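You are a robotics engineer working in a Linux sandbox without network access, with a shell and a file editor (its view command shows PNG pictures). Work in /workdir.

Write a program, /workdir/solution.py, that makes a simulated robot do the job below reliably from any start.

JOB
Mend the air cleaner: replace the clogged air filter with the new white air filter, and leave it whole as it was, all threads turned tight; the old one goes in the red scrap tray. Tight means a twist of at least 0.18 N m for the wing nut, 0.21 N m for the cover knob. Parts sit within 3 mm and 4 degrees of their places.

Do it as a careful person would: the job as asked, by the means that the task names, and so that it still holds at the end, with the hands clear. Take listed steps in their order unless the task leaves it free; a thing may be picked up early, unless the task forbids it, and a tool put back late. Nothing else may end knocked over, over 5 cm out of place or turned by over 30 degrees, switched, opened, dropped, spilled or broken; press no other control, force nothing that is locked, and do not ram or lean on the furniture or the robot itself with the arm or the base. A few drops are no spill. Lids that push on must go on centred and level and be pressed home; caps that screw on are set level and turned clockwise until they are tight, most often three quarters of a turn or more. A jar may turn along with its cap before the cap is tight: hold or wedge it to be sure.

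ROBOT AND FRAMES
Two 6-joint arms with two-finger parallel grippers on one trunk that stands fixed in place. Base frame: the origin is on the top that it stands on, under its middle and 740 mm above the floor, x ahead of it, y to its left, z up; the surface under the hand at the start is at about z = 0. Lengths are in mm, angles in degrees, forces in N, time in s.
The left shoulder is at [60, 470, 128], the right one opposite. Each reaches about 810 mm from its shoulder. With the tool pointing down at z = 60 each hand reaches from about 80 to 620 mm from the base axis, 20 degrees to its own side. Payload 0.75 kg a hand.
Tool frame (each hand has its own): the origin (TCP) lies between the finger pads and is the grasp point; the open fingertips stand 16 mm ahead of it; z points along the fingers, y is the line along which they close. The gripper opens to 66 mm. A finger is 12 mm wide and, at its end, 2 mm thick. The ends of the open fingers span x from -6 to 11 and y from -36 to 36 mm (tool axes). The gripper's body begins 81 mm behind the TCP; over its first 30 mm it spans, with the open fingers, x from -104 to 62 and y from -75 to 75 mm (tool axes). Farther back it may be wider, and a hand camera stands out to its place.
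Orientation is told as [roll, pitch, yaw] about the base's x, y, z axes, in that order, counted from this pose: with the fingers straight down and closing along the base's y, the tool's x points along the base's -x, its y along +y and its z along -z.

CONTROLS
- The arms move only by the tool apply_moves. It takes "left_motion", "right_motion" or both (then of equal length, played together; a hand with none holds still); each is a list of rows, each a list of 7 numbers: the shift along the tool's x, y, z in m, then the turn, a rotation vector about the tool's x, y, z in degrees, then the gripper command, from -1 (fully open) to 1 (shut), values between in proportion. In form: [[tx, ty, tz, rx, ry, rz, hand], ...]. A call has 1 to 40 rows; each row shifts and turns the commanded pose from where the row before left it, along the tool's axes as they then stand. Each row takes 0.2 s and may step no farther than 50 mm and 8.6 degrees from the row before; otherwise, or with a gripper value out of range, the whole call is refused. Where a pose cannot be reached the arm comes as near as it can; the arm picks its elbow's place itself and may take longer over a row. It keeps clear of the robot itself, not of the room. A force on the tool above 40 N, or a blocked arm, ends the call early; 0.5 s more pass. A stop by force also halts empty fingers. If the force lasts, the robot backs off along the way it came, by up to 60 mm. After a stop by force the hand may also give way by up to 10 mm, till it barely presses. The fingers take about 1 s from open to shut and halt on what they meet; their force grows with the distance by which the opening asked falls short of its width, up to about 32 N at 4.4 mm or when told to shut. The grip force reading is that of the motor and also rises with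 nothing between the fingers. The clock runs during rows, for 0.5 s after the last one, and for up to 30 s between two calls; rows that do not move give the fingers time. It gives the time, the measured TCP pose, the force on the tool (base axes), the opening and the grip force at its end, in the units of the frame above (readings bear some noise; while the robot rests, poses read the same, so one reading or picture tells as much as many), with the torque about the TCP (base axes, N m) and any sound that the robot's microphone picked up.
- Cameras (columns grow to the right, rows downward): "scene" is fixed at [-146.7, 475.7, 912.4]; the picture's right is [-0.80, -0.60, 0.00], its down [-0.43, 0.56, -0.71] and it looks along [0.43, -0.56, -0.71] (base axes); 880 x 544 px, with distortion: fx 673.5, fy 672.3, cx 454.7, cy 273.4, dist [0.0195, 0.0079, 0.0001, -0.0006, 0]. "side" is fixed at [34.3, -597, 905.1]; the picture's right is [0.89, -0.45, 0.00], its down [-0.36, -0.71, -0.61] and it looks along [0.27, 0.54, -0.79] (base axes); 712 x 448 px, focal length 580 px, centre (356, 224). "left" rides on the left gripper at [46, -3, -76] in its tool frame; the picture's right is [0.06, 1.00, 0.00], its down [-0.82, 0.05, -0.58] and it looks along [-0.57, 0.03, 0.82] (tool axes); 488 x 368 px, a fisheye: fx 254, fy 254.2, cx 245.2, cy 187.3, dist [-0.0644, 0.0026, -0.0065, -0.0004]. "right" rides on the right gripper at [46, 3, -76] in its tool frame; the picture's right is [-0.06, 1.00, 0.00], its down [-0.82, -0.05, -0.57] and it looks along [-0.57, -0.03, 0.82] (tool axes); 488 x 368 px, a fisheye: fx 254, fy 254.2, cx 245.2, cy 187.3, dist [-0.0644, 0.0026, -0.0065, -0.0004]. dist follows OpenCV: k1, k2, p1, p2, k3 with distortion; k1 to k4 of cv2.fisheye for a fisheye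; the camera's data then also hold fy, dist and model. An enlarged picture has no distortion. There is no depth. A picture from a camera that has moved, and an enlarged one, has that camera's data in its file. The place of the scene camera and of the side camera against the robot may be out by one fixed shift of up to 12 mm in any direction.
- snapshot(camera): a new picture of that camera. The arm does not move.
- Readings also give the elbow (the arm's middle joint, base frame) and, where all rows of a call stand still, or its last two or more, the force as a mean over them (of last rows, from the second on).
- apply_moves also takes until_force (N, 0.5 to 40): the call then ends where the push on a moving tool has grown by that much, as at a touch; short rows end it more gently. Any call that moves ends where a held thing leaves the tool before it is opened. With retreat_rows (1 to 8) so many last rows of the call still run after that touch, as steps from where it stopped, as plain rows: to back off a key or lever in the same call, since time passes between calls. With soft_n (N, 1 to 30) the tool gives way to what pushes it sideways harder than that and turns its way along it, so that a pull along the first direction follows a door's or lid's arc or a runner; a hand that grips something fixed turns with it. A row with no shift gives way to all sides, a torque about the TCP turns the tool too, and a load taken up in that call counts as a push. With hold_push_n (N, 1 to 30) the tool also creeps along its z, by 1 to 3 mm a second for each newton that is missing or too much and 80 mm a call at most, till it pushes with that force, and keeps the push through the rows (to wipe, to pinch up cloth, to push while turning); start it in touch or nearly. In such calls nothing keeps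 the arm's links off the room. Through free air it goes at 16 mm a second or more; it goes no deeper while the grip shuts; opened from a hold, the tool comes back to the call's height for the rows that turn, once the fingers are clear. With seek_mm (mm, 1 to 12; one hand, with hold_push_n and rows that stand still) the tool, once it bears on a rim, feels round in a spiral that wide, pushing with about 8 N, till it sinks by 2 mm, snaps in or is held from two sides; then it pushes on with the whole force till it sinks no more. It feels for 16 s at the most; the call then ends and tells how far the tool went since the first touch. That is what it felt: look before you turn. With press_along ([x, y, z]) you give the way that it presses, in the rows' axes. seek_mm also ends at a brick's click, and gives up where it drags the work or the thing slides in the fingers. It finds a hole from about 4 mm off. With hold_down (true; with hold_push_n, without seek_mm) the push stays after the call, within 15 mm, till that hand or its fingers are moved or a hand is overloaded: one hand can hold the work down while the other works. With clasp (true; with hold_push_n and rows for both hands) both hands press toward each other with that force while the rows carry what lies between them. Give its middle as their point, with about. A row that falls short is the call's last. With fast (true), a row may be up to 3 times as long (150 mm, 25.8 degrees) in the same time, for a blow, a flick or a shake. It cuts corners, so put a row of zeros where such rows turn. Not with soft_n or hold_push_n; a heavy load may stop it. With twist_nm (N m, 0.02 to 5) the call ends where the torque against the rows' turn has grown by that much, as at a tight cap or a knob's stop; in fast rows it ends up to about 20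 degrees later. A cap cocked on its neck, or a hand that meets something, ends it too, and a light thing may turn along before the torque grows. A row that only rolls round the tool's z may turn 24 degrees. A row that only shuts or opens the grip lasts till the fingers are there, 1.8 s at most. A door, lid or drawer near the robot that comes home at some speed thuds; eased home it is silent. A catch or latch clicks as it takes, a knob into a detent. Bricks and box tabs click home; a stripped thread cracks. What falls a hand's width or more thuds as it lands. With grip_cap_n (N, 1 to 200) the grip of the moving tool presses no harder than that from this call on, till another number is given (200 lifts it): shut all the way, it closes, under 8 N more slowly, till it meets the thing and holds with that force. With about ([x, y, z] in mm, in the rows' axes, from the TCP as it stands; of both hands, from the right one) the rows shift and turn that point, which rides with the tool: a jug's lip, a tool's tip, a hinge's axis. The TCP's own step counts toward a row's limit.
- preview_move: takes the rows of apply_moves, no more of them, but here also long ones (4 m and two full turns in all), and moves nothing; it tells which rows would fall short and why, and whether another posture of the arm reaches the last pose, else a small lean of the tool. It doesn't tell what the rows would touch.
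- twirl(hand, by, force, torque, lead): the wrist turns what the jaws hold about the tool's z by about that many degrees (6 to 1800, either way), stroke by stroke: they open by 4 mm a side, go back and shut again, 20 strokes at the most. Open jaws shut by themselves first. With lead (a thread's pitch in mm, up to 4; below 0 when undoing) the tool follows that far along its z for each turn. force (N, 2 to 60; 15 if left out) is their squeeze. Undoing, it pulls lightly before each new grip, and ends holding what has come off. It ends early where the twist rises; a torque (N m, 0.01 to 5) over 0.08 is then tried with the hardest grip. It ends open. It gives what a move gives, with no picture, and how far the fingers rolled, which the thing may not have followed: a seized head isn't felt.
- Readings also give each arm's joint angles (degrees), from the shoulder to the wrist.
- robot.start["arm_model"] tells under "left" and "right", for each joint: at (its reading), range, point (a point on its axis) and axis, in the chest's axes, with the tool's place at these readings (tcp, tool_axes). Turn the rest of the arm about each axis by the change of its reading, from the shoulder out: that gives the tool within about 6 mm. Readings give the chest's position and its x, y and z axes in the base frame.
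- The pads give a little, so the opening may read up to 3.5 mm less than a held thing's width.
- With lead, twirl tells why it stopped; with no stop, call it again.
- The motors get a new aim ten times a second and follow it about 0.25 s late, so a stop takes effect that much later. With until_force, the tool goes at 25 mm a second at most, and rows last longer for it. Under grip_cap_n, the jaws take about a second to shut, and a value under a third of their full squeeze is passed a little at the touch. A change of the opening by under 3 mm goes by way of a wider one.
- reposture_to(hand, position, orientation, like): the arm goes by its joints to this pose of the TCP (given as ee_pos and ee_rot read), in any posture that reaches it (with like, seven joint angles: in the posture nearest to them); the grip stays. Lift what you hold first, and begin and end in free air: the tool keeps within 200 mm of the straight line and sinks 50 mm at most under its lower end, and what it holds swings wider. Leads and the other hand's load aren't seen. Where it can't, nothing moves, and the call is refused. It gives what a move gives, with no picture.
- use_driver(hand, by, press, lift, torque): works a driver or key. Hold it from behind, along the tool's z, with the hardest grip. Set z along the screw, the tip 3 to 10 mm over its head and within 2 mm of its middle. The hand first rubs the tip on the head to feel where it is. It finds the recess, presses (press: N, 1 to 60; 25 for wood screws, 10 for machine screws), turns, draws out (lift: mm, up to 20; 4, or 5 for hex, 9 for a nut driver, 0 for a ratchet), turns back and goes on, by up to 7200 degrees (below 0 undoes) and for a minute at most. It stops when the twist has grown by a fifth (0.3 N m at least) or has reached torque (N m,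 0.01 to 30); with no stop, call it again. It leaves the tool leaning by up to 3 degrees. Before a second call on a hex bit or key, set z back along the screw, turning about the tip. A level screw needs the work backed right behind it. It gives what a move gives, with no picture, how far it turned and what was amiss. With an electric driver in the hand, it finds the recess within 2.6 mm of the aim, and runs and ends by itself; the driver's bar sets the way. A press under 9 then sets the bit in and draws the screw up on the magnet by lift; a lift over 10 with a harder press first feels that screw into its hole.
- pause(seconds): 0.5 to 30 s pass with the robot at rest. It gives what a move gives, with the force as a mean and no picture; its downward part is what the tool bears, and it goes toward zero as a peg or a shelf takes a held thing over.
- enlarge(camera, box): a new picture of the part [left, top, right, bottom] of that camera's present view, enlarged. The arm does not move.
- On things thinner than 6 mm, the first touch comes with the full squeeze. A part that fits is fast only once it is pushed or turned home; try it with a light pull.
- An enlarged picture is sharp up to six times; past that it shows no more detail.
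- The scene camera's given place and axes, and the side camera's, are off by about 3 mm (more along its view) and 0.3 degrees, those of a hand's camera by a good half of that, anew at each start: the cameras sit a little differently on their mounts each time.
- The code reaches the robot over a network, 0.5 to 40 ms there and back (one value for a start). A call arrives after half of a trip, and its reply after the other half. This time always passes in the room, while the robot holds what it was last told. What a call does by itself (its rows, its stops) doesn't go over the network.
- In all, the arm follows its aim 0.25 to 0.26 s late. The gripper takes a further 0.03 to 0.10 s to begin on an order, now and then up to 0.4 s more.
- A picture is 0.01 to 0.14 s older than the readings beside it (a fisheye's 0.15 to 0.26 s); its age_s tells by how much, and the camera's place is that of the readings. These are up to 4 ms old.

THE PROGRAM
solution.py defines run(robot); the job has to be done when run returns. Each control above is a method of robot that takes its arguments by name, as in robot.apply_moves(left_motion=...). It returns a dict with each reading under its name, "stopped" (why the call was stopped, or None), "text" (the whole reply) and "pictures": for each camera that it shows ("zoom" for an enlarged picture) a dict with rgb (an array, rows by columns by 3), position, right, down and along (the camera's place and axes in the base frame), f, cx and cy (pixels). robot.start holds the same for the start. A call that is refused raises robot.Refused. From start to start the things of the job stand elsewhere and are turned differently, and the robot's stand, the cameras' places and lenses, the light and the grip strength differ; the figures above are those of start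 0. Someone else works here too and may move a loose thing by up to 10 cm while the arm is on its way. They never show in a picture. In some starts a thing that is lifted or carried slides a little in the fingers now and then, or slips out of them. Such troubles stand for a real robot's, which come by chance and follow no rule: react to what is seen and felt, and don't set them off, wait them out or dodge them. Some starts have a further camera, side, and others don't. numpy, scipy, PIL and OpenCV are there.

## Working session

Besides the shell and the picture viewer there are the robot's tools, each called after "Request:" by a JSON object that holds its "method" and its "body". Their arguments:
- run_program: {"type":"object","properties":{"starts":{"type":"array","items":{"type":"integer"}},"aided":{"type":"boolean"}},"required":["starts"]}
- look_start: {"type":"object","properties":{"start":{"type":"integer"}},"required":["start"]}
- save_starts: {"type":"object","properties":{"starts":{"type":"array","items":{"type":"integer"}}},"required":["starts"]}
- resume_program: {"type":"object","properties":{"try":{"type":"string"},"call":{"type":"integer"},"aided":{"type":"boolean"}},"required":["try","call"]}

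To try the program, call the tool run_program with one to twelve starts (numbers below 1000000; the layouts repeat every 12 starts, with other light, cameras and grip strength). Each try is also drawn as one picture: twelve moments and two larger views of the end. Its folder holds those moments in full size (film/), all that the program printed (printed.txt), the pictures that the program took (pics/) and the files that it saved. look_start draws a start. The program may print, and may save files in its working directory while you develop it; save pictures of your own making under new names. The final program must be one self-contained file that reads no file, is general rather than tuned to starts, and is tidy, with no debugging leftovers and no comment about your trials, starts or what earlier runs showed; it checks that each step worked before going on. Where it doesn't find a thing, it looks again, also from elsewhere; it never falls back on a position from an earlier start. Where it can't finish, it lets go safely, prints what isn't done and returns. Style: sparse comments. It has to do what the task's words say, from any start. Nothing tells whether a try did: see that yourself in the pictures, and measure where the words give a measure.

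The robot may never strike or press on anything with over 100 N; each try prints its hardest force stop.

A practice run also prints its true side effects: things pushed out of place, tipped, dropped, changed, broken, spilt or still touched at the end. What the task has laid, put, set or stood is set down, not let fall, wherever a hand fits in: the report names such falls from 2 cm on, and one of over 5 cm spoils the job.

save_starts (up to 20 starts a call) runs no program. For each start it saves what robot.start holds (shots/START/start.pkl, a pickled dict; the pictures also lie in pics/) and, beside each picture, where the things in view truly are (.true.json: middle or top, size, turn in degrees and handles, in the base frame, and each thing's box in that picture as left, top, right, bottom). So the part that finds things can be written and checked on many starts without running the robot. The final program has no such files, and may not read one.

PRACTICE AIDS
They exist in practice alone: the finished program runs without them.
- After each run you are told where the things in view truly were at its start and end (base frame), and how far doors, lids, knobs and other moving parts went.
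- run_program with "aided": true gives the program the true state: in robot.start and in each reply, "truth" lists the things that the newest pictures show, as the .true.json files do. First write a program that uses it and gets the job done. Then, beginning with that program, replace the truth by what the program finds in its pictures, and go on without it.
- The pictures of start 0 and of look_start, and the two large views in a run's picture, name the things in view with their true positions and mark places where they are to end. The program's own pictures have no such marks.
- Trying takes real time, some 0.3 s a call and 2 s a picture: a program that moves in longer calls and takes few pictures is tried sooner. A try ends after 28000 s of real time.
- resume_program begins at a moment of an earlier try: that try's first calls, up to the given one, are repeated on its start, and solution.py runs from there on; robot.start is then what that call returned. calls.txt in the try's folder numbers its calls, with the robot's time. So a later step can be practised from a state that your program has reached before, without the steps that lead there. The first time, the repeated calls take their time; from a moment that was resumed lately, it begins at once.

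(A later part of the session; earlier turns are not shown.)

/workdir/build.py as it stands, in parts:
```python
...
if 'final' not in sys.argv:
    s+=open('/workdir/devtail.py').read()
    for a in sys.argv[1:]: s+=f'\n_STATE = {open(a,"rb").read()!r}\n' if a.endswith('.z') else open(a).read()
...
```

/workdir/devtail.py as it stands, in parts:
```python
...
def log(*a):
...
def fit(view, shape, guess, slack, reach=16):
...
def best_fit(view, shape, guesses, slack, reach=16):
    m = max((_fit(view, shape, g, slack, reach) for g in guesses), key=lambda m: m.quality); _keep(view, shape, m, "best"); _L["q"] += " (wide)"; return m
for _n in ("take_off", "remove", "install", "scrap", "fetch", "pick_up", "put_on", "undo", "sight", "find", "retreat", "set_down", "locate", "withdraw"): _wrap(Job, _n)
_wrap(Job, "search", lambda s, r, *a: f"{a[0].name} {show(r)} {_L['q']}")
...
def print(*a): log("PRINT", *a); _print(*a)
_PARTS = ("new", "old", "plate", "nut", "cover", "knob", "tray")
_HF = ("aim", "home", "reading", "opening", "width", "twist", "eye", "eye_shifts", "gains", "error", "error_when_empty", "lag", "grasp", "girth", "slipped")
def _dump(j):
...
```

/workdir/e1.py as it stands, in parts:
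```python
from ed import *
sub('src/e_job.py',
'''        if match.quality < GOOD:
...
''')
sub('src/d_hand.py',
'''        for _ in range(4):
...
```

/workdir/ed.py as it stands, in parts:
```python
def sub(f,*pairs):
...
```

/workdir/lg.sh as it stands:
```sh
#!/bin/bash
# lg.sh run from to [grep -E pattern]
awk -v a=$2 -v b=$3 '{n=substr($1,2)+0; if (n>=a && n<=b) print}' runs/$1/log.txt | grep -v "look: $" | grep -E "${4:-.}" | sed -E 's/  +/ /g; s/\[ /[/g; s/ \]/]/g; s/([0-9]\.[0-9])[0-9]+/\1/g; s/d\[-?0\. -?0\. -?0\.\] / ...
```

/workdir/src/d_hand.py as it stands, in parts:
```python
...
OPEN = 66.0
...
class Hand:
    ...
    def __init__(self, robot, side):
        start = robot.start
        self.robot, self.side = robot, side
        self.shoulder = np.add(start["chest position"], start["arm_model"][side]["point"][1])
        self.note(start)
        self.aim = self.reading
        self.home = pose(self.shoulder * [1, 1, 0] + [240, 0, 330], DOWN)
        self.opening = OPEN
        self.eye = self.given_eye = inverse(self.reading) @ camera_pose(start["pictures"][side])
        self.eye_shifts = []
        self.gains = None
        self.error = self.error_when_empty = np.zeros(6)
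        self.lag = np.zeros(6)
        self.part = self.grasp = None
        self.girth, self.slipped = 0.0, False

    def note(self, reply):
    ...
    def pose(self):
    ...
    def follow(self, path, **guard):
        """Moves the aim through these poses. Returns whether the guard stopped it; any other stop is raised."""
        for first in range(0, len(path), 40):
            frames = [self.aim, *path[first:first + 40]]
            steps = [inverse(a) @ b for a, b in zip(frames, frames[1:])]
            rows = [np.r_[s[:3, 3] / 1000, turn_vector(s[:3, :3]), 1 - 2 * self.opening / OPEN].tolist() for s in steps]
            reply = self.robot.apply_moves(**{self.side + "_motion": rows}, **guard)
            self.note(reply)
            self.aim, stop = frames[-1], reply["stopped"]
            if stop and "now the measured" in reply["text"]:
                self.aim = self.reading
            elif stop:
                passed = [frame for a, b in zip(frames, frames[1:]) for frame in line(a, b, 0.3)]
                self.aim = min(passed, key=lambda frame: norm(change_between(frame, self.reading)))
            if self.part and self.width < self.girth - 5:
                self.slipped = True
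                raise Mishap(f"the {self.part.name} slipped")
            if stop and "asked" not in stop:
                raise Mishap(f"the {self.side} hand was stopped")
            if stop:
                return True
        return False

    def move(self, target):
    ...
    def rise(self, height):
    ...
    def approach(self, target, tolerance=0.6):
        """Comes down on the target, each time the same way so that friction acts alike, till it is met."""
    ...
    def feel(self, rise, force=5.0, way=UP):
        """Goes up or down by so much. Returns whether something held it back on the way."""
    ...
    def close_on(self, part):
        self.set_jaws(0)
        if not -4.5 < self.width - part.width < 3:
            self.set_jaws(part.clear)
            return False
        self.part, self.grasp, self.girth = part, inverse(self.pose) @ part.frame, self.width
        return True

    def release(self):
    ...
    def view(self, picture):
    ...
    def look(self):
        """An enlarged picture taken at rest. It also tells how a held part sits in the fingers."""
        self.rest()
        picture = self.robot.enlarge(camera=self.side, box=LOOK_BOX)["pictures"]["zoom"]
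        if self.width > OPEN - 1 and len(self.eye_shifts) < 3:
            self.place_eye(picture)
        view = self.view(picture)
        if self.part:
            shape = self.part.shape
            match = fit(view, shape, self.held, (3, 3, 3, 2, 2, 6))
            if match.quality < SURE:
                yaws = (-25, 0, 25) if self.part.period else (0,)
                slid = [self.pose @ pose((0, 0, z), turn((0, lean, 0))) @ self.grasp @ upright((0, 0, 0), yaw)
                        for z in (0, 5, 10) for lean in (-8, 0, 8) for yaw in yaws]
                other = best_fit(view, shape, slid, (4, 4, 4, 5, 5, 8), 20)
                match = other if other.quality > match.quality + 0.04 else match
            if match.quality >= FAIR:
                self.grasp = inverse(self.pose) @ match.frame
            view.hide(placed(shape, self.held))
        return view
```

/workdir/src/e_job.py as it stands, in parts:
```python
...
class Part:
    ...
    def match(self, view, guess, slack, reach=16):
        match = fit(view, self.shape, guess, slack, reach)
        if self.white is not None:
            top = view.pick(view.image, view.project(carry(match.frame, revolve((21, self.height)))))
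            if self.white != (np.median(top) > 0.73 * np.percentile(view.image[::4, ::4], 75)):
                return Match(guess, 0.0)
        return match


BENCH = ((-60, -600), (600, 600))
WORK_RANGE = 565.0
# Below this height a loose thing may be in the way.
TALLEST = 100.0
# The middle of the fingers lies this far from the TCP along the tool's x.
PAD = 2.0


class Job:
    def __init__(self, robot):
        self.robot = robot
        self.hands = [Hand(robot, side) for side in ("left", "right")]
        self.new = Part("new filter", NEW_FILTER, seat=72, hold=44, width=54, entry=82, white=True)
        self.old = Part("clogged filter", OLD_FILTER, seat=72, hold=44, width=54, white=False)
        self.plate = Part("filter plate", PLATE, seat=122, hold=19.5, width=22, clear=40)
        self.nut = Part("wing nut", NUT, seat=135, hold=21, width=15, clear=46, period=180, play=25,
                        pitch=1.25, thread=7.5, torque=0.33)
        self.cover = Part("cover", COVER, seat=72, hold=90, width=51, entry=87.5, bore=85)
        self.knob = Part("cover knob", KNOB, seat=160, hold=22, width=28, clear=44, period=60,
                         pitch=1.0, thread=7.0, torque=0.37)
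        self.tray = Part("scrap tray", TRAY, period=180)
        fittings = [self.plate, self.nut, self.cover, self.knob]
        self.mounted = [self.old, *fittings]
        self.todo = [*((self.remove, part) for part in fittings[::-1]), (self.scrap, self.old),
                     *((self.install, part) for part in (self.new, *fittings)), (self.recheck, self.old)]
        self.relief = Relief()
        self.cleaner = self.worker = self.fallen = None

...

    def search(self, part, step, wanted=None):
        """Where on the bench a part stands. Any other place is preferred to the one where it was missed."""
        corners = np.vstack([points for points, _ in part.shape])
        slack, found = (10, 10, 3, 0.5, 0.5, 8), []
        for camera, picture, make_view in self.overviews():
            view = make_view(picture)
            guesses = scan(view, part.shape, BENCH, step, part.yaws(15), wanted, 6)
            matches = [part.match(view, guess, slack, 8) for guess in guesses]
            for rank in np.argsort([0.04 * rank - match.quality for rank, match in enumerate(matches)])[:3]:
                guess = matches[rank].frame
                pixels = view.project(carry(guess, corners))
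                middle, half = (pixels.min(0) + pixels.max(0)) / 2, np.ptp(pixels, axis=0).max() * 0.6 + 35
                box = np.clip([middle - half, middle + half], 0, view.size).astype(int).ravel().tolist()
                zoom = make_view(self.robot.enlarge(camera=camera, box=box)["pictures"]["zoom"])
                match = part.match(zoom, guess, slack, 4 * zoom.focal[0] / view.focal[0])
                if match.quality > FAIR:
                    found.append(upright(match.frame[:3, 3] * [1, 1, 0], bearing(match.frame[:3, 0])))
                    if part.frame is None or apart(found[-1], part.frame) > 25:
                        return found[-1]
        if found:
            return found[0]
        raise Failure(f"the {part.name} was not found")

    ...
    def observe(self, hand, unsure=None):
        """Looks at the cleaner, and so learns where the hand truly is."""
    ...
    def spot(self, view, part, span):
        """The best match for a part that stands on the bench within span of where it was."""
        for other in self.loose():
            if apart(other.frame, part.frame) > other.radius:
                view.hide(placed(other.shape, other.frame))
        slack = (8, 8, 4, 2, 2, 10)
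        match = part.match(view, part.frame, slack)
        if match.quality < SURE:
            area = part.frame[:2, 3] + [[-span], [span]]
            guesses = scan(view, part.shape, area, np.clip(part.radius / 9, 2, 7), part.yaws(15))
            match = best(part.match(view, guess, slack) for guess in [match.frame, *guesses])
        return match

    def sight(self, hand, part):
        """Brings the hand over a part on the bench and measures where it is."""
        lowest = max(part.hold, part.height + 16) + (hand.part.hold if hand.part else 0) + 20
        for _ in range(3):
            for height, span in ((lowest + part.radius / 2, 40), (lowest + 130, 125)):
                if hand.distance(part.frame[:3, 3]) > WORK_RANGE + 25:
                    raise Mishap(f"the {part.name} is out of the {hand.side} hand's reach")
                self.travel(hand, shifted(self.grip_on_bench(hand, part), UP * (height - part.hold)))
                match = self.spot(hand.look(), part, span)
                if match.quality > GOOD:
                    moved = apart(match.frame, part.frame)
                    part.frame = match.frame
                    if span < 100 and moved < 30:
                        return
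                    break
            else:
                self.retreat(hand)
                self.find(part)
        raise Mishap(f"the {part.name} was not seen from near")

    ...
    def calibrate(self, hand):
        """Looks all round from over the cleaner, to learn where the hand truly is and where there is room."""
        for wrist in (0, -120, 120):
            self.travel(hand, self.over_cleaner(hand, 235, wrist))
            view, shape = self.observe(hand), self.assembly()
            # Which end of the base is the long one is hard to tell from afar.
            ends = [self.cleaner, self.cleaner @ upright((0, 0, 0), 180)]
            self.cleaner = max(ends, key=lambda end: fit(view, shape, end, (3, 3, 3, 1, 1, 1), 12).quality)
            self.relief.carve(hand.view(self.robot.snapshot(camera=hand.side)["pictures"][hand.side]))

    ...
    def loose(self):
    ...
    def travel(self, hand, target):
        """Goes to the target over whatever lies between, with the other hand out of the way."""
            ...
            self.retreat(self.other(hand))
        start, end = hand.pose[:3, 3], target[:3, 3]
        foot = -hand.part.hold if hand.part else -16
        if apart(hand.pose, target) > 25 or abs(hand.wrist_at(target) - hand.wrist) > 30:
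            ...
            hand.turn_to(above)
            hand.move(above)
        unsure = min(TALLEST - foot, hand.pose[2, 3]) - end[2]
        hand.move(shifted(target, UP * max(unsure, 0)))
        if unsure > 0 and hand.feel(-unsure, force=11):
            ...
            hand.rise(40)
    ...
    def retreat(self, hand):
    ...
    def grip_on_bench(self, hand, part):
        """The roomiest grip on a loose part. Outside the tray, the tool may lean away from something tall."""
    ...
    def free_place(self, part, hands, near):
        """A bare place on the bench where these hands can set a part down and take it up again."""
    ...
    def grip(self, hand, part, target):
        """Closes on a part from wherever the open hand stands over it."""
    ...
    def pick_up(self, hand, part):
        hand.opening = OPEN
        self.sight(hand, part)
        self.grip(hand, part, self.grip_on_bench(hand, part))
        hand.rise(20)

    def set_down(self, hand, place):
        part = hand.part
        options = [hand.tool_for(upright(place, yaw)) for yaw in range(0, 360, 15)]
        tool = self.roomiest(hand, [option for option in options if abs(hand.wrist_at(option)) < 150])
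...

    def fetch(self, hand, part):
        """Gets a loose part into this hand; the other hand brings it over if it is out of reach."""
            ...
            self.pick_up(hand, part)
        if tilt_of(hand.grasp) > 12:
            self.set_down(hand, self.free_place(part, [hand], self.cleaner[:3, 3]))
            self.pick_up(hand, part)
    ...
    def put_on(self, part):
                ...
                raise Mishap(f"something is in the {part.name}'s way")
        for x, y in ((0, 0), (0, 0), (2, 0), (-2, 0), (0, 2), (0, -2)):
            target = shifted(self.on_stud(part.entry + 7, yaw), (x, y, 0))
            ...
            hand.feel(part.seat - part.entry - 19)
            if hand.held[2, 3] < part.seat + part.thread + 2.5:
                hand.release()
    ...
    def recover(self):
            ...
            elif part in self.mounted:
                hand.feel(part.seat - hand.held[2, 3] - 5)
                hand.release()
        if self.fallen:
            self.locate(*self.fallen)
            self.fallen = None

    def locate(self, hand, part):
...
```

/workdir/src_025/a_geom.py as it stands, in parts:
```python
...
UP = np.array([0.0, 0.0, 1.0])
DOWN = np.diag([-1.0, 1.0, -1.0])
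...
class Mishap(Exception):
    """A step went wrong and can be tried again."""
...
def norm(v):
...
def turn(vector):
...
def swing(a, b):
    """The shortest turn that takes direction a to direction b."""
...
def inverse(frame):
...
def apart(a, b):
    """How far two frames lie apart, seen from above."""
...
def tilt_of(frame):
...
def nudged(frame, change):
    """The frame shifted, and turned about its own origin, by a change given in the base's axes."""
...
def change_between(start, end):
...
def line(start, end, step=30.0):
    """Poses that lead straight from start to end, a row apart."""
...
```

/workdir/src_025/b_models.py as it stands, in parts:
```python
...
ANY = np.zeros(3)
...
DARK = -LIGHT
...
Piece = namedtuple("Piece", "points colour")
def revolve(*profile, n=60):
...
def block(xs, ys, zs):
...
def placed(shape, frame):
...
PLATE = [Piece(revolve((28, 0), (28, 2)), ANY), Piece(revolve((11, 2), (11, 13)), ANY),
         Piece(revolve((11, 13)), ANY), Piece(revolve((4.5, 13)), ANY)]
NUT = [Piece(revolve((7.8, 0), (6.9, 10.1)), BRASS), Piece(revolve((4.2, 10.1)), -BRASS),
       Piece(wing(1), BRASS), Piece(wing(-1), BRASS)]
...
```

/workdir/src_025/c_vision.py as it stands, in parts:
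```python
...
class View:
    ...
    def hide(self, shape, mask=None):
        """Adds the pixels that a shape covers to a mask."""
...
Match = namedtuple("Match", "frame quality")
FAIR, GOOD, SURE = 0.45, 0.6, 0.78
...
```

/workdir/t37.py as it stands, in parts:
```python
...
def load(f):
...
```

```bash
cd /workdir && for x in 019_start108:311 020_start120:458 020_start127:468 020_start129:300 022_start129:449 025_start136:288 028_start145:337 028_start145:475 022_start111:683; do r=${x%:*}; n=${x#*:}; echo "== $r"; W=190 ./lg.sh $r $((n-6)) $n | grep -v "feel:\|approach:\|free_place" | sed -E 's/\{.until_force.: np.float64//' | tail -9; done
```

```text
== 019_start108
[305 429] r 4 d[0.1 -0.2 12.8] {'until_force': 8} p[260.0,-276.5,142.8] q6 -47.2 F[0.2,1.0,3.1] T1 w40.0 
[306 430] r 1 p[259.6,-276.5,142.4] q6 -47.2 F[1.5,1.2,6.5] T-2 w20.9 
[307 431] r 1 d[-0.0 0.0 -4.] p[259.1,-276.9,142.6] q6 -47.2 F[-0.7,0.1,-0.1] T-1 w20.9 
[308 432] r 4 d[-0.1 0.1 -10.] {'until_force': 8} p[258.6,-277.1,149.3] q6 -47.2 F[3.1,2.3,-5.4] T1 w20.9 
[309 433] r 2 d[-0.0 0.0 -3.3] {'until_force': 8} p[258.1,-276.9,150.8] q6 -47.2 F[4.5,3.8,-5.5] T-2 w20.9 
[310 434] r 2 d[-0.0 0.0 -1.8] {'until_force': 8} p[258.5,-277.0,153.1] q6 -47.2 F[2.5,2.5,-5.8] T2 w20.9 
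[311 436] r 6 d[-0.5 0.8 -56.5] p[257.8,-277.7,201.9] q6 -47.0 F[1.4,1.8,2.6] T-2 w0.0 STOP6 the held thing left the tool
[311 436] PRINT Trying again: the filter plate slipped
== 020_start120
[452 626] r 5 d[1.3 -0.0 -4.0] p[384.7,-435.3,33.2] q6 76.5 F[1.2,0.9,3.1] T-5 w39.9 
[453 628] r 5 d[-0.9 0.4 -0.7] p[386.1,-435.8,33.1] q6 77.2 F[-1.0,-0.3,3.6] T-7 w39.9 
[454 630] r 5 d[-0.1 -0.6 -0.8] p[384.8,-437.5,35.3] q6 76.5 F[1.6,0.4,2.2] T4 w39.9 
[455 631] r 4 d[-0.3 -0.0 14.3] (8.0)} p[385.7,-437.4,21.2] q6 76.5 F[1.0,0.4,3.5] T5 w39.9 
[456 632] r 1 p[385.8,-436.7,19.9] q6 76.0 F[2.7,0.2,5.0] T6 w21.0 
[457 633] r 3 d[0.4 0.0 -20.] p[379.9,-437.5,30.1] q6 76.0 F[0.5,0.4,-6.1] T2 w21.0 
[457 633] > put_on filter plate
[458 635] r 9 d[7.2 -6.7 -209.7] p[380.6,-437.8,160.6] q6 76.5 F[1.0,-1.5,1.9] T-1 w0.0 STOP8 the held thing left the tool
[458 635] PRINT Trying again: the filter plate slipped
== 020_start127
[462 650] l 6 d[6.2 6.0 -3.9] p[154.6,273.9,32.4] q6 22.0 F[0.6,-1.1,3.3] T4 w39.9 
[463 652] l 5 d[-1.2 -0.8 -0.8] p[154.4,273.2,35.1] q6 22.1 F[0.6,-0.9,2.7] T3 w39.9 
[464 653] l 5 d[-1.0 -0.2 1.8] p[155.4,272.7,32.4] q6 22.0 F[1.3,-0.4,2.6] T4 w39.9 
[465 654] l 4 d[-0.5 -0.4 12.1] (8.0)} p[156.6,270.2,20.3] q6 22.1 F[0.2,-1.4,3.8] T2 w39.9 
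[466 656] l 1 p[156.5,270.5,20.0] q6 22.1 F[0.3,-0.4,5.0] T-2 w20.8 
[467 657] l 3 d[0.9 0.7 -19.9] p[153.6,277.0,34.1] q6 22.1 F[-0.8,-0.1,-5.1] T-2 w20.8 
[467 657] > put_on filter plate
[468 659] l 9 d[15.5 10.2 -207.5] p[151.4,281.7,219.6] q6 21.3 F[0.7,-0.5,2.7] T1 w0.0 STOP9 the held thing left the tool
[468 659] PRINT Trying again: the filter plate slipped
== 020_start129
[295 395] r 2 d[-0.1 0.0 -4.1] (13.0)} p[107.3,-174.6,152.1] q6 -9.8 F[0.0,3.0,-5.6] T1 w21.0 
[296 396] r 2 d[-0.0 0.0 -0.9] (13.0)} p[107.3,-174.6,153.0] q6 -9.8 F[0.5,3.4,-5.0] T1 w21.0 
[297 398] r 6 d[-1.3 0.4 -58.0] p[107.6,-174.4,210.1] q6 -9.8 F[-0.4,1.0,-4.2] T1 w21.0 
[297 398] > set_down right 
[298 399] r 2 d[0.1 -0.1 -30.6] p[107.5,-175.1,245.3] q6 -9.8 F[-0.2,-3.5,-4.1] T-1 w21.0 
[299 400] r 6 r-127 p[106.8,-175.5,246.7] q6 -136.9 F[-1.5,-3.7,-2.6] T-1 w21.0 
[300 402] r 7 d[159.7 48.3 -1.3] r24 p[270.5,-142.5,247.8] q6 -137.6 F[-4.0,-5.7,-3.8] T0 w9.9 
[300 402] NOTE heard: thud
[300 402] PRINT Trying again: the filter plate slipped
== 022_start129
[443 604] r 5 d[-0.6 2.6 -3.1] p[272.9,-133.5,32.8] q6 -138.5 F[0.7,2.5,2.2] T-5 w39.9 
[444 606] r 5 d[0.2 -0.0 -1.0] p[273.3,-132.9,34.3] q6 -138.0 F[0.5,1.6,2.3] T-6 w39.9 
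[445 607] r 5 d[-0.2 0.3 15.4] (8.0)} p[273.6,-133.3,20.4] q6 -138.1 F[0.8,1.4,2.4] T-3 w39.9 
[446 608] r 2 d[-0.0 0.0 1.5] (8.0)} p[273.3,-133.5,18.9] q6 -138.1 F[0.3,1.7,2.5] T-6 w39.9 
[447 609] r 1 p[273.3,-133.5,18.7] q6 -138.1 F[-0.5,0.3,5.2] T-5 w21.0 
[448 610] r 3 d[0.2 -0.4 -19.9] p[270.7,-138.0,24.8] q6 -138.2 F[0.7,0.0,-6.1] T-1 w21.0 
[448 610] > put_on filter plate
[449 612] r 9 d[-2.9 1.5 -211.4] p[271.1,-137.8,150.9] q6 -138.2 F[-0.1,-0.2,2.6] T1 w0.0 STOP7 the held thing left the tool
[449 612] PRINT Trying again: the filter plate slipped
== 025_start136
[283 389] r 2 d[0.1 -0.1 -3.2] (13.0)} p[264.7,-281.1,148.3] q6 -46.4 F[1.2,2.8,-5.4] T0 w20.8 
[284 390] r 6 d[2.3 -1.7 -58.7] p[264.4,-281.3,206.6] q6 -46.8 F[0.7,0.8,-3.7] T-4 w20.8 
[284 390] > set_down right 
[285 392] r 2 d[2.1 -0.1 -33.0] p[263.6,-282.1,242.1] q6 -47.4 F[-2.0,-1.0,-4.3] T1 w20.8 
[286 392] r 2 r30 p[263.8,-282.4,243.3] q6 -18.1 F[0.5,0.5,-2.2] T-1 w20.8 
[287 394] r 7 d[-153.2 41.5 -6.8] r-15 p[280.5,-125.9,243.0] q6 -18.5 F[-3.9,-6.3,-3.5] T4 w22.1 
[288 396] r 6 d[-3.7 5.1 129.8] p[281.2,-124.5,211.9] q6 -18.3 F[-1.8,-3.9,-3.1] T2 w0.0 STOP4 the held thing left the tool
[288 396] NOTE heard: thud
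[288 396] PRINT Trying again: the filter plate slipped
== 028_start145
[331 462] r 3 r54 p[161.0,-74.1,280.9] q6 36.7 F[0.2,-1.2,-0.3] T-3 w21.0 
[332 465] r 10 d[-64.9 -225.8 0.5] r35 p[311.6,-258.2,280.3] q6 37.3 F[5.5,4.8,3.5] T0 w21.0 
[333 467] r 7 d[5.8 -2.4 159.8] p[310.7,-261.2,127.0] q6 37.2 F[-0.1,0.8,1.1] T-3 w21.0 
[334 470] r 12 d[1.9 -0.8 54.7] (11.0)} p[311.7,-261.1,72.7] q6 37.2 F[0.7,-0.9,1.5] T-3 w21.0 
[336 471] look: in hand [-0.1 1.5 19.8] tilt [0.0 0.9] yaw -89.5 q93 
[337 473] r 5 d[1.2 0.3 22.8] p[311.0,-260.0,50.1] q6 37.5 F[1.4,1.3,0.4] T4 w0.0 STOP5 the held thing left the tool
[337 473] PRINT Trying again: the filter plate slipped
== 028_start145
[469 662] r 5 d[-0.5 -0.4 -0.2] p[306.3,-31.4,68.5] q6 44.8 F[0.4,0.9,1.1] T-6 w65.9 
[470 664] r 5 d[-0.3 0.2 -1.5] p[306.8,-30.8,70.5] q6 44.8 F[0.4,1.6,3.2] T-6 w65.9 
[471 666] r 7 d[0.6 0.1 27.7] (8.0)} p[307.0,-30.8,44.5] q6 44.8 F[0.6,0.6,1.8] T-4 w65.9 
[472 666] r 2 d[0.0 0.0 1.7] (8.0)} p[307.0,-30.8,42.5] q6 44.8 F[0.8,1.0,2.9] T-2 w65.9 
[473 668] r 1 p[307.5,-31.0,42.1] q6 44.6 F[-1.9,-2.0,5.1] T-4 w51.7 
[474 669] r 3 d[-0.4 -0.1 -19.9] p[305.6,-34.6,48.0] q6 44.6 F[-1.3,-0.7,-3.5] T-2 w51.5 
[474 669] > put_on new filter
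[475 671] r 10 d[-12.3 3.9 -236.8] p[306.9,-32.0,188.4] q6 44.4 F[0.0,2.2,2.5] T-2 w0.0 STOP8 the held thing left the tool
[475 671] PRINT Trying again: the new filter slipped
== 022_start111
[677 968] l 5 d[-0.2 -0.6 3.1] p[166.5,28.7,237.0] q6 112.2 F[1.4,-5.4,4.0] T-5 w51.0 
[678 969] l 5 d[0.2 -0.5 -0.5] p[165.3,27.7,238.7] q6 112.5 F[0.6,-2.6,3.6] T-5 w51.0 
[679 971] l 5 d[-0.9 -0.5 0.6] p[167.9,28.1,237.2] q6 112.5 F[0.8,-4.5,3.6] T1 w51.0 
[681 972] look: in hand [3.3 0.7 60.1] tilt [-0.0 -0.9] yaw -169.3 q79 TRUE [162.0,20.0] foot 178.0 yaw 47.0 tilt 0
[681 972] observe: err [-4.8 -5.0 2.0 -1.5 -0.8 -4.1] q91 held [1.2 0.1 178.8] tilt [-0.1 -0.0] yaw 21.6
[682 973] l 5 d[0.6 0.4 -0.1] r1 p[167.5,28.2,237.8] q6 112.0 F[1.5,-5.8,3.8] T1 w51.0 
[683 975] l 5 d[0.6 0.2 0.3] p[167.1,27.9,236.1] q6 111.7 F[-0.1,1.1,-1.6] T-4 w0.0 STOP5 the held thing left the tool
[683 975] NOTE heard: thud
[683 975] PRINT Trying again: the new filter slipped
```

```bash
cd /workdir && cp -r src src_028 && cat dv.py | head -30; cat t37.py; python3 - <<'E'
import pickle,glob,numpy as np
d=pickle.load(open(glob.glob('/workdir/shots/0/start.pkl')[0],'rb'))
import pprint; pprint.pprint(d['arm_model']['left'],width=160,compact=True)
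E
```

```text
import glob,json,pickle,sys,time
_src=''.join(open(f).read() for f in sorted(glob.glob('/workdir/src/*.py')))
exec(_src)
from PIL import Image
from lib import loadpic, rpy2R
np.set_printoptions(precision=2,suppress=True,linewidth=170)
def overlay(view,items,scale=1.0):
    hidden=view.hidden
    im=(255*(np.clip(view.image,0,255)/255)**.75).astype(np.uint8); im[hidden>0,2]=120
    im=cv2.resize(im,None,fx=scale,fy=scale,interpolation=cv2.INTER_CUBIC)
    for shape,frame in items:
        p,px,n,c=model_edges(view,shape,frame)
        if not len(p): continue
        o,s=nearest_edges(view,px,n,c,3)
        for u,oo,ss in zip(px,o,s):
            cv2.circle(im,tuple(int(x) for x in ((u+.5)*scale-.5)*8),7,(0,255,0) if abs(oo)<1 and ss>1.5 else (0,80,255),-1,cv2.LINE_AA,3)
    return im
def sheet(ims,cols=4,h=400,out='/workdir/pics/m.png'):
    ims=[cv2.resize(i,(int(i.shape[1]*h/i.shape[0]),h),interpolation=cv2.INTER_AREA) if i.shape[0]!=h else i for i in ims]
    w=max(i.shape[1] for i in ims); cols=min(cols,len(ims))
    W=np.zeros((h*((len(ims)+cols-1)//cols),w*cols,3),np.uint8)
    for j,i in enumerate(ims): W[j//cols*h:j//cols*h+h,j%cols*w:j%cols*w+i.shape[1]]=i
    Image.fromarray(W).save(out)
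def vload(f,g):
    p=loadpic(f); return View(p,g,camera_pose(p))
def show(F): return f'{F[:3,3]} {turn_vector(F[:3,:3])}'
from dv import *
import zlib
class R: pass
_PARTS=("new","old","plate","nut","cover","knob","tray")
def load(f):
    d=pickle.loads(zlib.decompress(open(f,'rb').read())); r=R(); r.start=d['start']; j=Job(r)
    for n in _PARTS: getattr(j,n).frame=d["frames"][n]
    j.mounted=[getattr(j,n) for n in d["mounted"]]; j.relief.top=np.float64(d["top"]); j.cleaner=d["cleaner"]; j.worker=j.hands[d["worker"]]; j.todo=j.todo[-d["todo"]:]
    for h,s in zip(j.hands,d["hands"]): vars(h).update(s,part=s["part"] and getattr(j,s["part"]))
    return j
if __name__=='__main__':
    j=load('runs/025_start140/states/0500.z')
    H=j.heights(0)
    print('     ',' '.join(f'{y:4d}' for y in range(-160,60,10)))
    for x in range(150,400,10): print(f'{x:4d} ',' '.join(f'{H(np.array([x,y,0.])):4.0f}' for y in range(-160,60,10)))
{'at': [-0.1, -18.97, 0.0, 90.22, -0.06, 109.39, -0.21],
 'axis': [[0.0, 0.0, -1.0], [-0.0018, 1.0, 0.0], [0.0, 0.0, 0.0], [-0.0018, 1.0, 0.0], [-0.9469, -0.0017, -0.3215], [-0.0021, 1.0, 0.001],
          [0.0111, -0.001, 0.9999]],
 'point': [[60.0, 470.0, -48.0], [60.0, 470.0, 0.0], [60.0, 470.0, 0.0], [18.8, 469.9, 303.1], [208.2, 470.3, 367.4], [302.9, 470.4, 399.5],
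           [301.7, 470.5, 294.8]],
 'range': [[-175.0, 175.0], [-104.0, 70.0], [0.0, 0.0], [2.0, 178.0], [-175.0, 175.0], [-105.0, 126.0], [-175.0, 175.0]],
 'slides': [False, False, False, False, False, False, False],
 'tcp': [300.7, 470.6, 199.8],
 'tool_axes': [[-0.9999, 0.0007, 0.0103], [0.0007, 1.0, 0.001], [-0.0103, 0.001, -0.9999]]}
```

```bash
cd /workdir && cat > t40.py <<'E'
from dv import *
from scipy.optimize import least_squares
st=pickle.load(open('/workdir/shots/0/start.pkl','rb')); ch=np.array(st['chest position'])
def fk(side,q):
    m=st['arm_model'][side]; T=np.eye(4)
    for a,p,q0,qi in zip(m['axis'],m['point'],m['at'],q):
        T=T@pose(p,turn(np.array(a)*(qi-q0)))@pose(-np.array(p))
    return pose(ch)@T@pose(m['tcp'],np.array(m['tool_axes']).T)
def track(side,path,q=None):
    q=np.array(st['arm_model'][side]['at'] if q is None else q,float); out=[]
    for F in path:
        q=least_squares(lambda x:np.r_[change_between(fk(side,x),F),1e-3*(x-q)],q).x; out.append(q)
    return np.array(out)
if __name__=='__main__':
  for side,s in (('left',1),('right',-1)):
    home=pose((300,470*s,330),DOWN)
    for X,Z in ((250,330),(330,330),(180,330)):
      for roll in (0,90,-90,180):
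        level=pose((X,40*s,Z),turn((-90*s,0,0))@DOWN@turn(UP*roll))
        Q=track(side,line(home,level))
        print(side,X,Z,'roll',roll,'x',level[:3,0].round(),'z',level[:3,2].round(),'end',Q[-1].round(),'min|q5|',np.abs(Q[:,5]).min().round(),'max',np.abs(Q[:,[4,6]]).max(0).round(),'step',np.abs(np.diff(Q,axis=0)).max().round())
E
python3 t40.py
```

```text
left 250 330 roll 0 x [-1.  0.  0.] z [ 0. -1. -0.] end [ 50.  -8.   0. 118. 113.  44. -30.] min|q5| 44.0 max [113.  30.] step 15.0
left 250 330 roll 90 x [-0.  0. -1.] z [ 0. -1. -0.] end [  50.   -8.   -0.  118.  113.   44. -120.] min|q5| 33.0 max [113. 120.] step 17.0
left 250 330 roll -90 x [-0. -0.  1.] z [ 0. -1. -0.] end [ 50.  -8.   0. 118. 113.  44.  60.] min|q5| 44.0 max [113.  73.] step 13.0
left 250 330 roll 180 x [ 1.  0. -0.] z [ 0. -1. -0.] end [  50.   -8.   -0.  118.  113.   44. -210.] min|q5| 1.0 max [126. 210.] step 87.0
left 330 330 roll 0 x [-1.  0.  0.] z [ 0. -1. -0.] end [ 40.   2.  -0. 106. 105.  52. -24.] min|q5| 52.0 max [105.  24.] step 11.0
left 330 330 roll 90 x [-0.  0. -1.] z [ 0. -1. -0.] end [  40.    2.    0.  107.  105.   52. -114.] min|q5| 42.0 max [105. 114.] step 13.0
left 330 330 roll -90 x [-0. -0.  1.] z [ 0. -1. -0.] end [ 40.   2.  -0. 107. 105.  52.  66.] min|q5| 52.0 max [105.  72.] step 10.0
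left 330 330 roll 180 x [ 1.  0. -0.] z [ 0. -1. -0.] end [  40.    2.   -0.  107.  105.   52. -204.] min|q5| 10.0 max [113. 204.] step 48.0
left 180 330 roll 0 x [-1.  0.  0.] z [ 0. -1. -0.] end [ 62. -15.  -0. 125. 123.  34. -38.] min|q5| 33.0 max [123.  38.] step 21.0
left 180 330 roll 90 x [-0.  0. -1.] z [ 0. -1. -0.] end [  62.  -15.    0.  125.  123.   34. -128.] min|q5| 22.0 max [123. 128.] step 25.0
left 180 330 roll -90 x [-0. -0.  1.] z [ 0. -1. -0.] end [ 62. -15.  -0. 125. 123.  34.  52.] min|q5| 34.0 max [123.  76.] step 18.0
left 180 330 roll 180 x [ 1.  0. -0.] z [ 0. -1. -0.] end [  63.  -15.   -0.  125. -237.   34.  142.] min|q5| 8.0 max [237. 142.] step 53.0
right 250 330 roll 0 x [-1.  0.  0.] z [ 0.  1. -0.] end [ 50.  -8.  -0. 118. 113.  44. -30.] min|q5| 44.0 max [113.  30.] step 15.0
right 250 330 roll 90 x [-0.  0.  1.] z [ 0.  1. -0.] end [ 50.  -8.  -0. 118. 113.  44.  60.] min|q5| 44.0 max [113.  73.] step 13.0
right 250 330 roll -90 x [-0. -0. -1.] z [ 0.  1. -0.] end [  50.   -8.    0.  118.  113.   44. -120.] min|q5| 33.0 max [113. 120.] step 17.0
right 250 330 roll 180 x [1. 0. 0.] z [ 0.  1. -0.] end [ 51.  -8.   0. 118. 113.  44. 150.] min|q5| 44.0 max [113. 150.] step 9.0
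right 330 330 roll 0 x [-1.  0.  0.] z [ 0.  1. -0.] end [ 40.   2.   0. 106. 105.  52. -24.] min|q5| 52.0 max [105.  24.] step 11.0
right 330 330 roll 90 x [-0.  0.  1.] z [ 0.  1. -0.] end [ 40.   2.   0. 106. 105.  52.  66.] min|q5| 52.0 max [105.  72.] step 10.0
right 330 330 roll -90 x [-0. -0. -1.] z [ 0.  1. -0.] end [  40.    2.   -0.  106.  105.   52. -114.] min|q5| 42.0 max [105. 114.] step 13.0
right 330 330 roll 180 x [1. 0. 0.] z [ 0.  1. -0.] end [ 40.   2.  -0. 106. 105.  52. 156.] min|q5| 52.0 max [105. 156.] step 9.0
right 180 330 roll 0 x [-1.  0.  0.] z [ 0.  1. -0.] end [ 62. -15.  -0. 125. 123.  34. -38.] min|q5| 33.0 max [123.  38.] step 21.0
right 180 330 roll 90 x [-0.  0.  1.] z [ 0.  1. -0.] end [ 63. -15.   0. 125. 123.  34.  52.] min|q5| 34.0 max [123.  76.] step 18.0
right 180 330 roll -90 x [-0. -0. -1.] z [ 0.  1. -0.] end [  62.  -15.   -0.  125.  123.   34. -128.] min|q5| 22.0 max [123. 128.] step 25.0
right 180 330 roll 180 x [1. 0. 0.] z [ 0.  1. -0.] end [ 63. -15.   0. 125. 123.  34. 142.] min|q5| 34.0 max [123. 146.] step 10.0
```

```bash
cd /workdir && python3 - <<'E'
import re,glob,collections,numpy as np
T=collections.defaultdict(list)
for f in sorted(glob.glob('/workdir/runs/02[0258]_start*/log.txt')):
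    cur=None
    for l in open(f):
        m=re.search(r'> (take_off|put_on|pick_up (?:left|right)) (.*)',l)
        if m: cur=m[2].strip()
        m=re.search(r'in hand .* tilt \[\s*(\S+)\s+(\S+?)\s*\]',l)
        if m: T[cur,f.split('/')[-2]].append(np.hypot(float(m[1]),float(m[2])))
print(sorted([(round(max(v),1),k) for k,v in T.items()])[::-1][:24])
E
python3 sv.py h450 028_start148 323; ls runs/028_start148/pics | head -50 | tr '\n' ' '; tail -25 runs/028_start148/printed.txt
```

```text
[(np.float64(10.2), ('wing nut', '028_start151')), (np.float64(4.7), ('clogged filter', '025_start140')), (np.float64(4.6), ('clogged filter', '022_start116')), (np.float64(4.5), ('cover knob', '022_start111')), (np.float64(4.5), ('clogged filter', '020_start128')), (np.float64(4.3), ('clogged filter', '028_start152')), (np.float64(4.2), ('cover', '028_start146')), (np.float64(4.0), ('filter plate', '028_start146')), (np.float64(3.7), ('wing nut', '022_start110')), (np.float64(3.7), ('cover', '025_start134')), (np.float64(3.6), ('filter plate', '022_start110')), (np.float64(3.6), ('cover', '022_start110')), (np.float64(3.5), ('wing nut', '025_start134')), (np.float64(3.5), ('cover knob', '025_start135')), (np.float64(3.4), ('clogged filter', '025_start133')), (np.float64(3.3), ('wing nut', '028_start153')), (np.float64(3.3), ('wing nut', '022_start108')), (np.float64(3.3), ('filter plate', '020_start122')), (np.float64(3.1), ('cover', '020_start122')), (np.float64(3.0), ('wing nut', '020_start130')), (np.float64(3.0), ('filter plate', '022_start120')), (np.float64(3.0), ('cover knob', '020_start122')), (np.float64(3.0), ('clogged filter', '028_start149')), (np.float64(3.0), ('clogged filter', '025_start136'))]
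000_left.json 000_left.png 000_right.json 000_right.png 000_scene.json 000_scene.png 000_side.json 000_side.png 001_scene.json 001_scene.png 002_zoom.json 002_zoom.png 003_scene.json 003_scene.png 004_zoom.json 004_zoom.png 005_scene.json 005_scene.png 006_zoom.json 006_zoom.png 012_zoom.json 012_zoom.png 013_right.json 013_right.png 020_zoom.json 020_zoom.png 021_right.json 021_right.png 029_zoom.json 029_zoom.png 030_right.json 030_right.png 037_zoom.json 037_zoom.png 053_zoom.json 053_zoom.png 065_zoom.json 065_zoom.png 072_zoom.json 072_zoom.png 080_zoom.json 080_zoom.png 088_zoom.json 088_zoom.png 095_zoom.json 095_zoom.png 103_zoom.json 103_zoom.png 110_zoom.json 110_zoom.png Trying again: the filter plate slipped
Trying again: the fingers did not get round the filter plate
Trying again: the fingers did not get round the filter plate
Trying again: the fingers did not get round the filter plate
Trying again: the fingers did not get round the filter plate
Trying again: the fingers did not get round the filter plate
Stopped: too many tries went wrong.
Not done: remove the filter plate, scrap the clogged filter, install the new filter, install the filter plate, install the wing nut, install the cover, install the cover knob, recheck the clogged filter
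calls 378 t 515.7 cpu 18
```

View /workdir/pics/m.png

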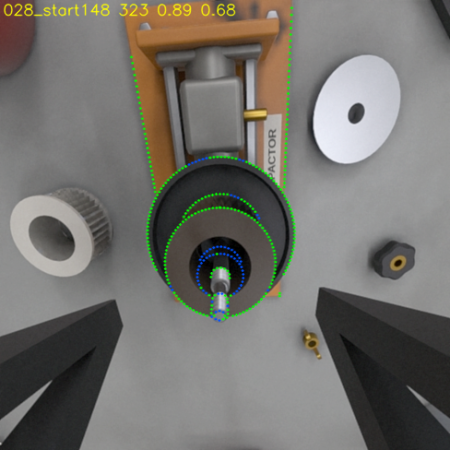

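```bash
cd /workdir && grep -n "swing(" src/*.py; cat > p50.py <<'E'
from ed import *
sub('src/b_models.py',
'''NUT = [Piece(revolve((7.8''','''UPTURNED_PLATE = [Piece(revolve((28, 11), (28, 13)), ANY), Piece(revolve((4.5, 13)), DARK)]
UPTURN = pose(13 * UP, DOWN)
NUT = [Piece(revolve((7.8''')
sub('src/d_hand.py',
'''        self.girth, self.slipped = 0.0, False
''','''        self.girth, self.slipped, self.askew = 0.0, False, False
''',
'''                self.aim = min(passed, key=lambda frame: norm(change_between(frame, self.reading)))
''','''                self.aim = min(passed, key=lambda frame: norm(change_between(frame, self.reading)))
            elif "out of reach" in reply["text"]:
                self.aim = nudged(self.reading, self.lag)
''',
'''        self.part, self.grasp, self.girth = part, inverse(self.pose) @ part.frame, self.width
''','''        self.part, self.grasp, self.girth = part, inverse(self.pose) @ part.frame, self.width
        self.askew = tilt_of(self.grasp) > 10
''',
'''                self.grasp = inverse(self.pose) @ match.frame
''','''                self.grasp = inverse(self.pose) @ match.frame
            self.askew = match.quality < FAIR or tilt_of(self.grasp) > 10
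''')
sub('src/e_job.py',
'''        return match


BENCH''','''        return match


class Plate(Part):
    def match(self, view, guess, slack, reach=16):
        """After a fall it may lie upside down; the frame then points down."""
        guess = guess if guess[2, 2] > 0 else guess @ UPTURN
        match, other = (fit(view, shape, guess, slack, reach) for shape in (PLATE, UPTURNED_PLATE))
        if match.quality < min(other.quality, SURE) and other.frame[2, 3] > -5:
            return Match(other.frame @ UPTURN, other.quality)
        return match


BENCH''',
'''self.plate = Part(''','''self.plate = Plate(''',
'''PAD = 2.0
''','''PAD = 2.0
MEETING_POINT = (330.0, 0.0, 330.0)
''',
'''    def search(self, part, step, wanted=None):''','''    def masked(self, view, part):
        """The view, with the other parts hidden so that they are not taken for this one."""
        if part.frame is not None:
            others = [other for other in self.loose() if apart(other.frame, part.frame) > other.radius]
            for other in others + self.mounted:
                if other is not self.tray:
                    view.hide(placed(other.shape, other.frame))
        return view

    def search(self, part, step, wanted=None):''',
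'''            view = make_view(picture)
''','''            view = self.masked(make_view(picture), part)
''',
'''        if match.quality >= FAIR:
            part.frame = match.frame
        return match.quality
''','''        if match.quality < FAIR or match.frame[2, 3] < part.seat - 3:
            return 0.0
        part.frame = match.frame
        return match.quality
''',
'''        for other in self.loose():
            if apart(other.frame, part.frame) > other.radius:
                view.hide(placed(other.shape, other.frame))
        slack = (8, 8, 4, 2, 2, 10)
''','''        slack = (8, 8, 4, 2, 2, 10)
''',
'''self.spot(hand.look(), part, span)''','''self.spot(self.masked(hand.look(), part), part, span)''',
'''        start, end = hand.pose[:3, 3], target[:3, 3]
''','''        if tilt_of(hand.pose) > 50:
            hand.follow(line(hand.aim, hand.aim @ pose(-60 * UP), 10))
            hand.move(hand.home)
        start, end = hand.pose[:3, 3], target[:3, 3]
''',
'''            hand.move(above)
''','''            hand.move(above)
            hand.lag = change_between(hand.reading, hand.aim)
''',
'''        self.sight(hand, part)
        self.grip(hand, part, self.grip_on_bench(hand, part))
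        hand.rise(20)
''','''        self.sight(hand, part)
        if part.frame[2, 2] < 0:
            self.turn_over(hand, part)
            self.sight(hand, part)
        self.grip(hand, part, self.grip_on_bench(hand, part))
        hand.rise(20)
''',
'''    def fetch(self, hand, part):''','''    def turn_over(self, giver, plate):
        """Holds the upturned plate out by its rim; the other hand takes it by its boss and sets it down."""
        taker, side = self.other(giver), np.sign(giver.shoulder[1])
        by_rim = Part(plate.name, UPTURNED_PLATE, hold=21, width=56, frame=plate.frame @ UPTURN)
        self.grip(giver, by_rim, self.grip_on_bench(giver, by_rim))
        self.retreat(giver)
        giver.move(pose(MEETING_POINT, turn((-90 * side, 0, 0)) @ DOWN @ turn(-90 * side * UP)))
        held, facing = giver.held @ UPTURN, turn((90 * side, 0, 0))
        frame = pose(held[:3, 3], swing(facing[:, 2], held[:3, 2]) @ facing)
        taker.opening = OPEN
        for distance in (60, 18, 1.5):
            taker.approach(frame @ pose((PAD, 0, plate.hold + distance), DOWN), 1.2)
            guesses = [frame @ pose(offset) for offset in block(range(-24, 25, 12), range(-24, 25, 12), [0])]
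            frame, quality = best_fit(taker.look(), PLATE, guesses, (8, 8, 8, 5, 5, 1), 30)
            if quality < GOOD:
                raise Mishap(f"the {taker.side} hand did not see the {plate.name}")
        plate.frame = frame
        if not taker.close_on(plate):
            raise Mishap(f"the {taker.side} hand missed the {plate.name}")
        giver.release()
        self.set_down(taker, self.free_place(plate, [giver, taker], frame[:3, 3] * [1, 0, 0]))

    def fetch(self, hand, part):''',
'''        if tilt_of(hand.grasp) > 12:
''','''        if hand.askew:
''',
'''            self.observe(hand)
            if apart(hand.held @''','''            self.observe(hand)
            if hand.askew:
                raise Mishap(f"the {hand.part.name} has turned in the fingers")
            if apart(hand.held @''',
'''        for x, y in ((0, 0), (0, 0), (2, 0)''','''        rest = part.seat + part.thread
        for x, y in ((0, 0), (0, 0), (2, 0)''',
'''            if hand.held[2, 3] < part.seat + part.thread + 2.5:''','''            if hand.held[2, 3] < rest + max((part.entry - rest) / 4, 2.5):''',
'''                hand.feel(part.seat - hand.held[2, 3] - 5)
                hand.release()
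''','''                hand.feel(part.seat - hand.held[2, 3] - 5)
                hand.release()
            elif part and part.shape is UPTURNED_PLATE:
                self.set_down(hand, self.free_place(part, [hand], self.cleaner[:3, 3]))
                self.plate.frame = part.frame @ UPTURN
''')
sub('devtail.py','"girth", "slipped")','"girth", "slipped", "askew")','"set_down", "locate"','"set_down", "turn_over", "locate"')
E
python3 p50.py && awk 'length>120' src/*.py; ls runs/028_start148/states | tr '\n' ' '; python3 build.py runs/028_start148/states/0317.z
```

```text
src/a_geom.py:50:def swing(a, b):
0026.z 0121.z 0150.z 0299.z 0317.z 0334.z 0346.z 0357.z 0365.z 
```

Request:
{"method": "resume_program", "body": {"try": "028_start148", "call": 317, "aided": true}}

```text
start 148: the program ran to its end; ended at 1329 s after 617 calls; force stops 0; side effects: none; picture: runs/029_start148/film.png
truly, at the start (base frame, mm): white air filter middle [378.0, -284.0, 25.0], turned -173.0 degrees; air cleaner cover middle [260.0, -280.0, 116.0], turned -90.0 degrees; cover knob middle [260.0, -280.0, 170.0], turned -90.0 degrees; red scrap tray top [280.0, 100.0, 4.0], turned -90.0 degrees; beige paver middle [520.0, -530.0, 12.0], turned -82.0 degrees
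truly, at the end (base frame, mm): white air filter middle [260.0, -280.0, 97.0], turned -74.0 degrees; filter plate middle [259.0, -280.0, 128.0], turned -33.0 degrees; air cleaner cover middle [260.0, -281.0, 116.0], turned -78.0 degrees; wing nut middle [260.0, -280.0, 144.0], turned -118.0 degrees; cover knob middle [260.0, -280.0, 170.0], turned 59.0 degrees; clogged air filter middle [286.0, 101.0, 29.0], turned -130.0 degrees; red scrap tray top [280.0, 100.0, 4.0], turned -90.0 degrees; beige paver middle [520.0, -530.0, 12.0], turned -82.0 degrees
new filter: 1.1 mm off its seat
filter plate: 0.9 mm off its seat
wing nut: 1.1 mm off its seat, tight at 0.34 N m
cover: 0.8 mm off its seat
cover knob: 1.3 mm off its seat, tight at 0.41 N m
calls 934 t 1328.9 cpu 13
```

```bash
cd /workdir; grep -n "turn_over\|locate\|NOTE\|PRINT" runs/029_start148/log.txt | head -20; W=200 ./lg.sh 029_start148 317 345 | head -40
```

```text
3:[320 445] > locate right filter plate
189:[465 638] PRINT new filter: 1.1 mm off its seat
202:[472 647] > turn_over right filter plate
327:[576 810] PRINT filter plate: 0.9 mm off its seat
535:[747 1056] PRINT wing nut: 1.1 mm off its seat, tight at 0.34 N m
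597:[795 1119] PRINT cover: 0.8 mm off its seat
741:[913 1303] PRINT cover knob: 1.3 mm off its seat, tight at 0.41 N m
[319 444] r 1 p[265.0,-283.6,242.1] q6 -32.4 F[-0.5,-0.6,-1.8] T3 w40.0 
[320 445] r 3 d[1.3 -0.6 -24.9] p[264.2,-284.2,265.9] q6 -32.7 F[-4.3,-2.4,-3.6] T0 w40.0 
[320 445] > locate right filter plate
[321 447] r 3 d[-2.9 1.8 76.9] r-16 p[265.8,-283.5,191.5] q6 -47.6 F[3.2,2.6,2.2] T-3 w66.0 
[323 448] observe: err [-9.5 -10.8 2.8 2.0 2.1 -2.8] q90
[323 448] inspect: filter plate [0. 0. 132.] tilt [0. 0.] yaw -16.1 q69 (best of 2) TRUE [166.0,-341.0] foot 0.0 yaw 57.0 tilt 180
[323 448] > retreat right
[324 449] r 2 d[3.2 -1.8 -48.3] p[265.3,-284.9,232.7] q6 -48.5 F[0.0,0.9,-3.3] T3 w66.0 
[325 450] r 3 r50 p[265.4,-285.6,235.6] q6 1.1 F[0.0,-0.1,-2.6] T0 w66.0 
[326 452] r 6 d[36.8 -176.9 -75.5] r40 p[308.7,-462.4,322.0] q6 -0.2 F[-2.1,0.4,-4.0] T-3 w66.0 
[327 452] r 1 d[-1.2 3.2 -5.2] p[309.5,-459.5,328.2] q6 0.8 F[-3.6,0.1,-5.0] T-2 w66.0 
[327 452] > find filter plate
[333 452] search: filter plate [159.8 -343.3 0.] tilt [0. 0.] yaw -179.3 q89
[333 452] > sight right filter plate
[334 456] r 8 r-162 p[309.5,-458.4,328.8] q6 -160.5 F[0.6,-0.8,0.8] T5 w66.0 
[335 458] r 7 d[-127.3 -136.6 48.3] r-49 p[169.5,-329.7,273.2] q6 -158.2 F[1.5,3.0,4.1] T5 w66.0 
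[336 460] r 5 d[-5.9 -5.8 159.8] p[167.8,-333.3,114.8] q6 -157.3 F[-0.8,0.5,3.1] T-1 w66.0 
[337 463] r 12 d[-0.7 -2.3 52.9] {'until_force': np.float64(11.0)} p[168.1,-335.6,59.8] q6 -157.0 F[0.4,-0.1,3.0] T-6 w66.0 
[337 463] feel: False z 62.6
[339 464] spot: filter plate [162.1 -353.8 14.1] tilt [0.0 0.0] yaw 5.2 q87 TRUE [166.0,-341.0] foot 0.0 yaw 57.0 tilt 180
[339 464] > remove filter plate
[339 464] > scrap clogged filter
[339 464] > take_off clogged filter
[340 466] r 6 d[1.7 9.9 -182.7] p[164.5,-339.3,237.0] q6 -158.4 F[0.5,-0.7,-3.1] T2 w66.0 
[341 467] r 5 r112 p[166.0,-340.2,238.8] q6 -47.4 F[-0.6,-1.8,-3.9] T3 w66.0 
[342 468] r 4 d[-38. -103.8 2.1] r9 p[261.8,-289.7,239.5] q6 -48.9 F[-3.1,-3.1,-1.7] T-2 w66.0 
[343 470] r 2 d[-7.7 -2.3 44.7] p[269.6,-279.5,200.5] q6 -47.9 F[-0.3,0.0,2.4] T0 w66.0 
[345 471] observe: err [-9.5 -11.4 2.9 2.3 2.1 -2.7] q94
[345 471] inspect: clogged filter [0.3 0.0 72.8] tilt [-0.2 -0.0] yaw -0.5 q93 TRUE [260.0,-280.0] foot 72.0 yaw -90.0 tilt 0
```

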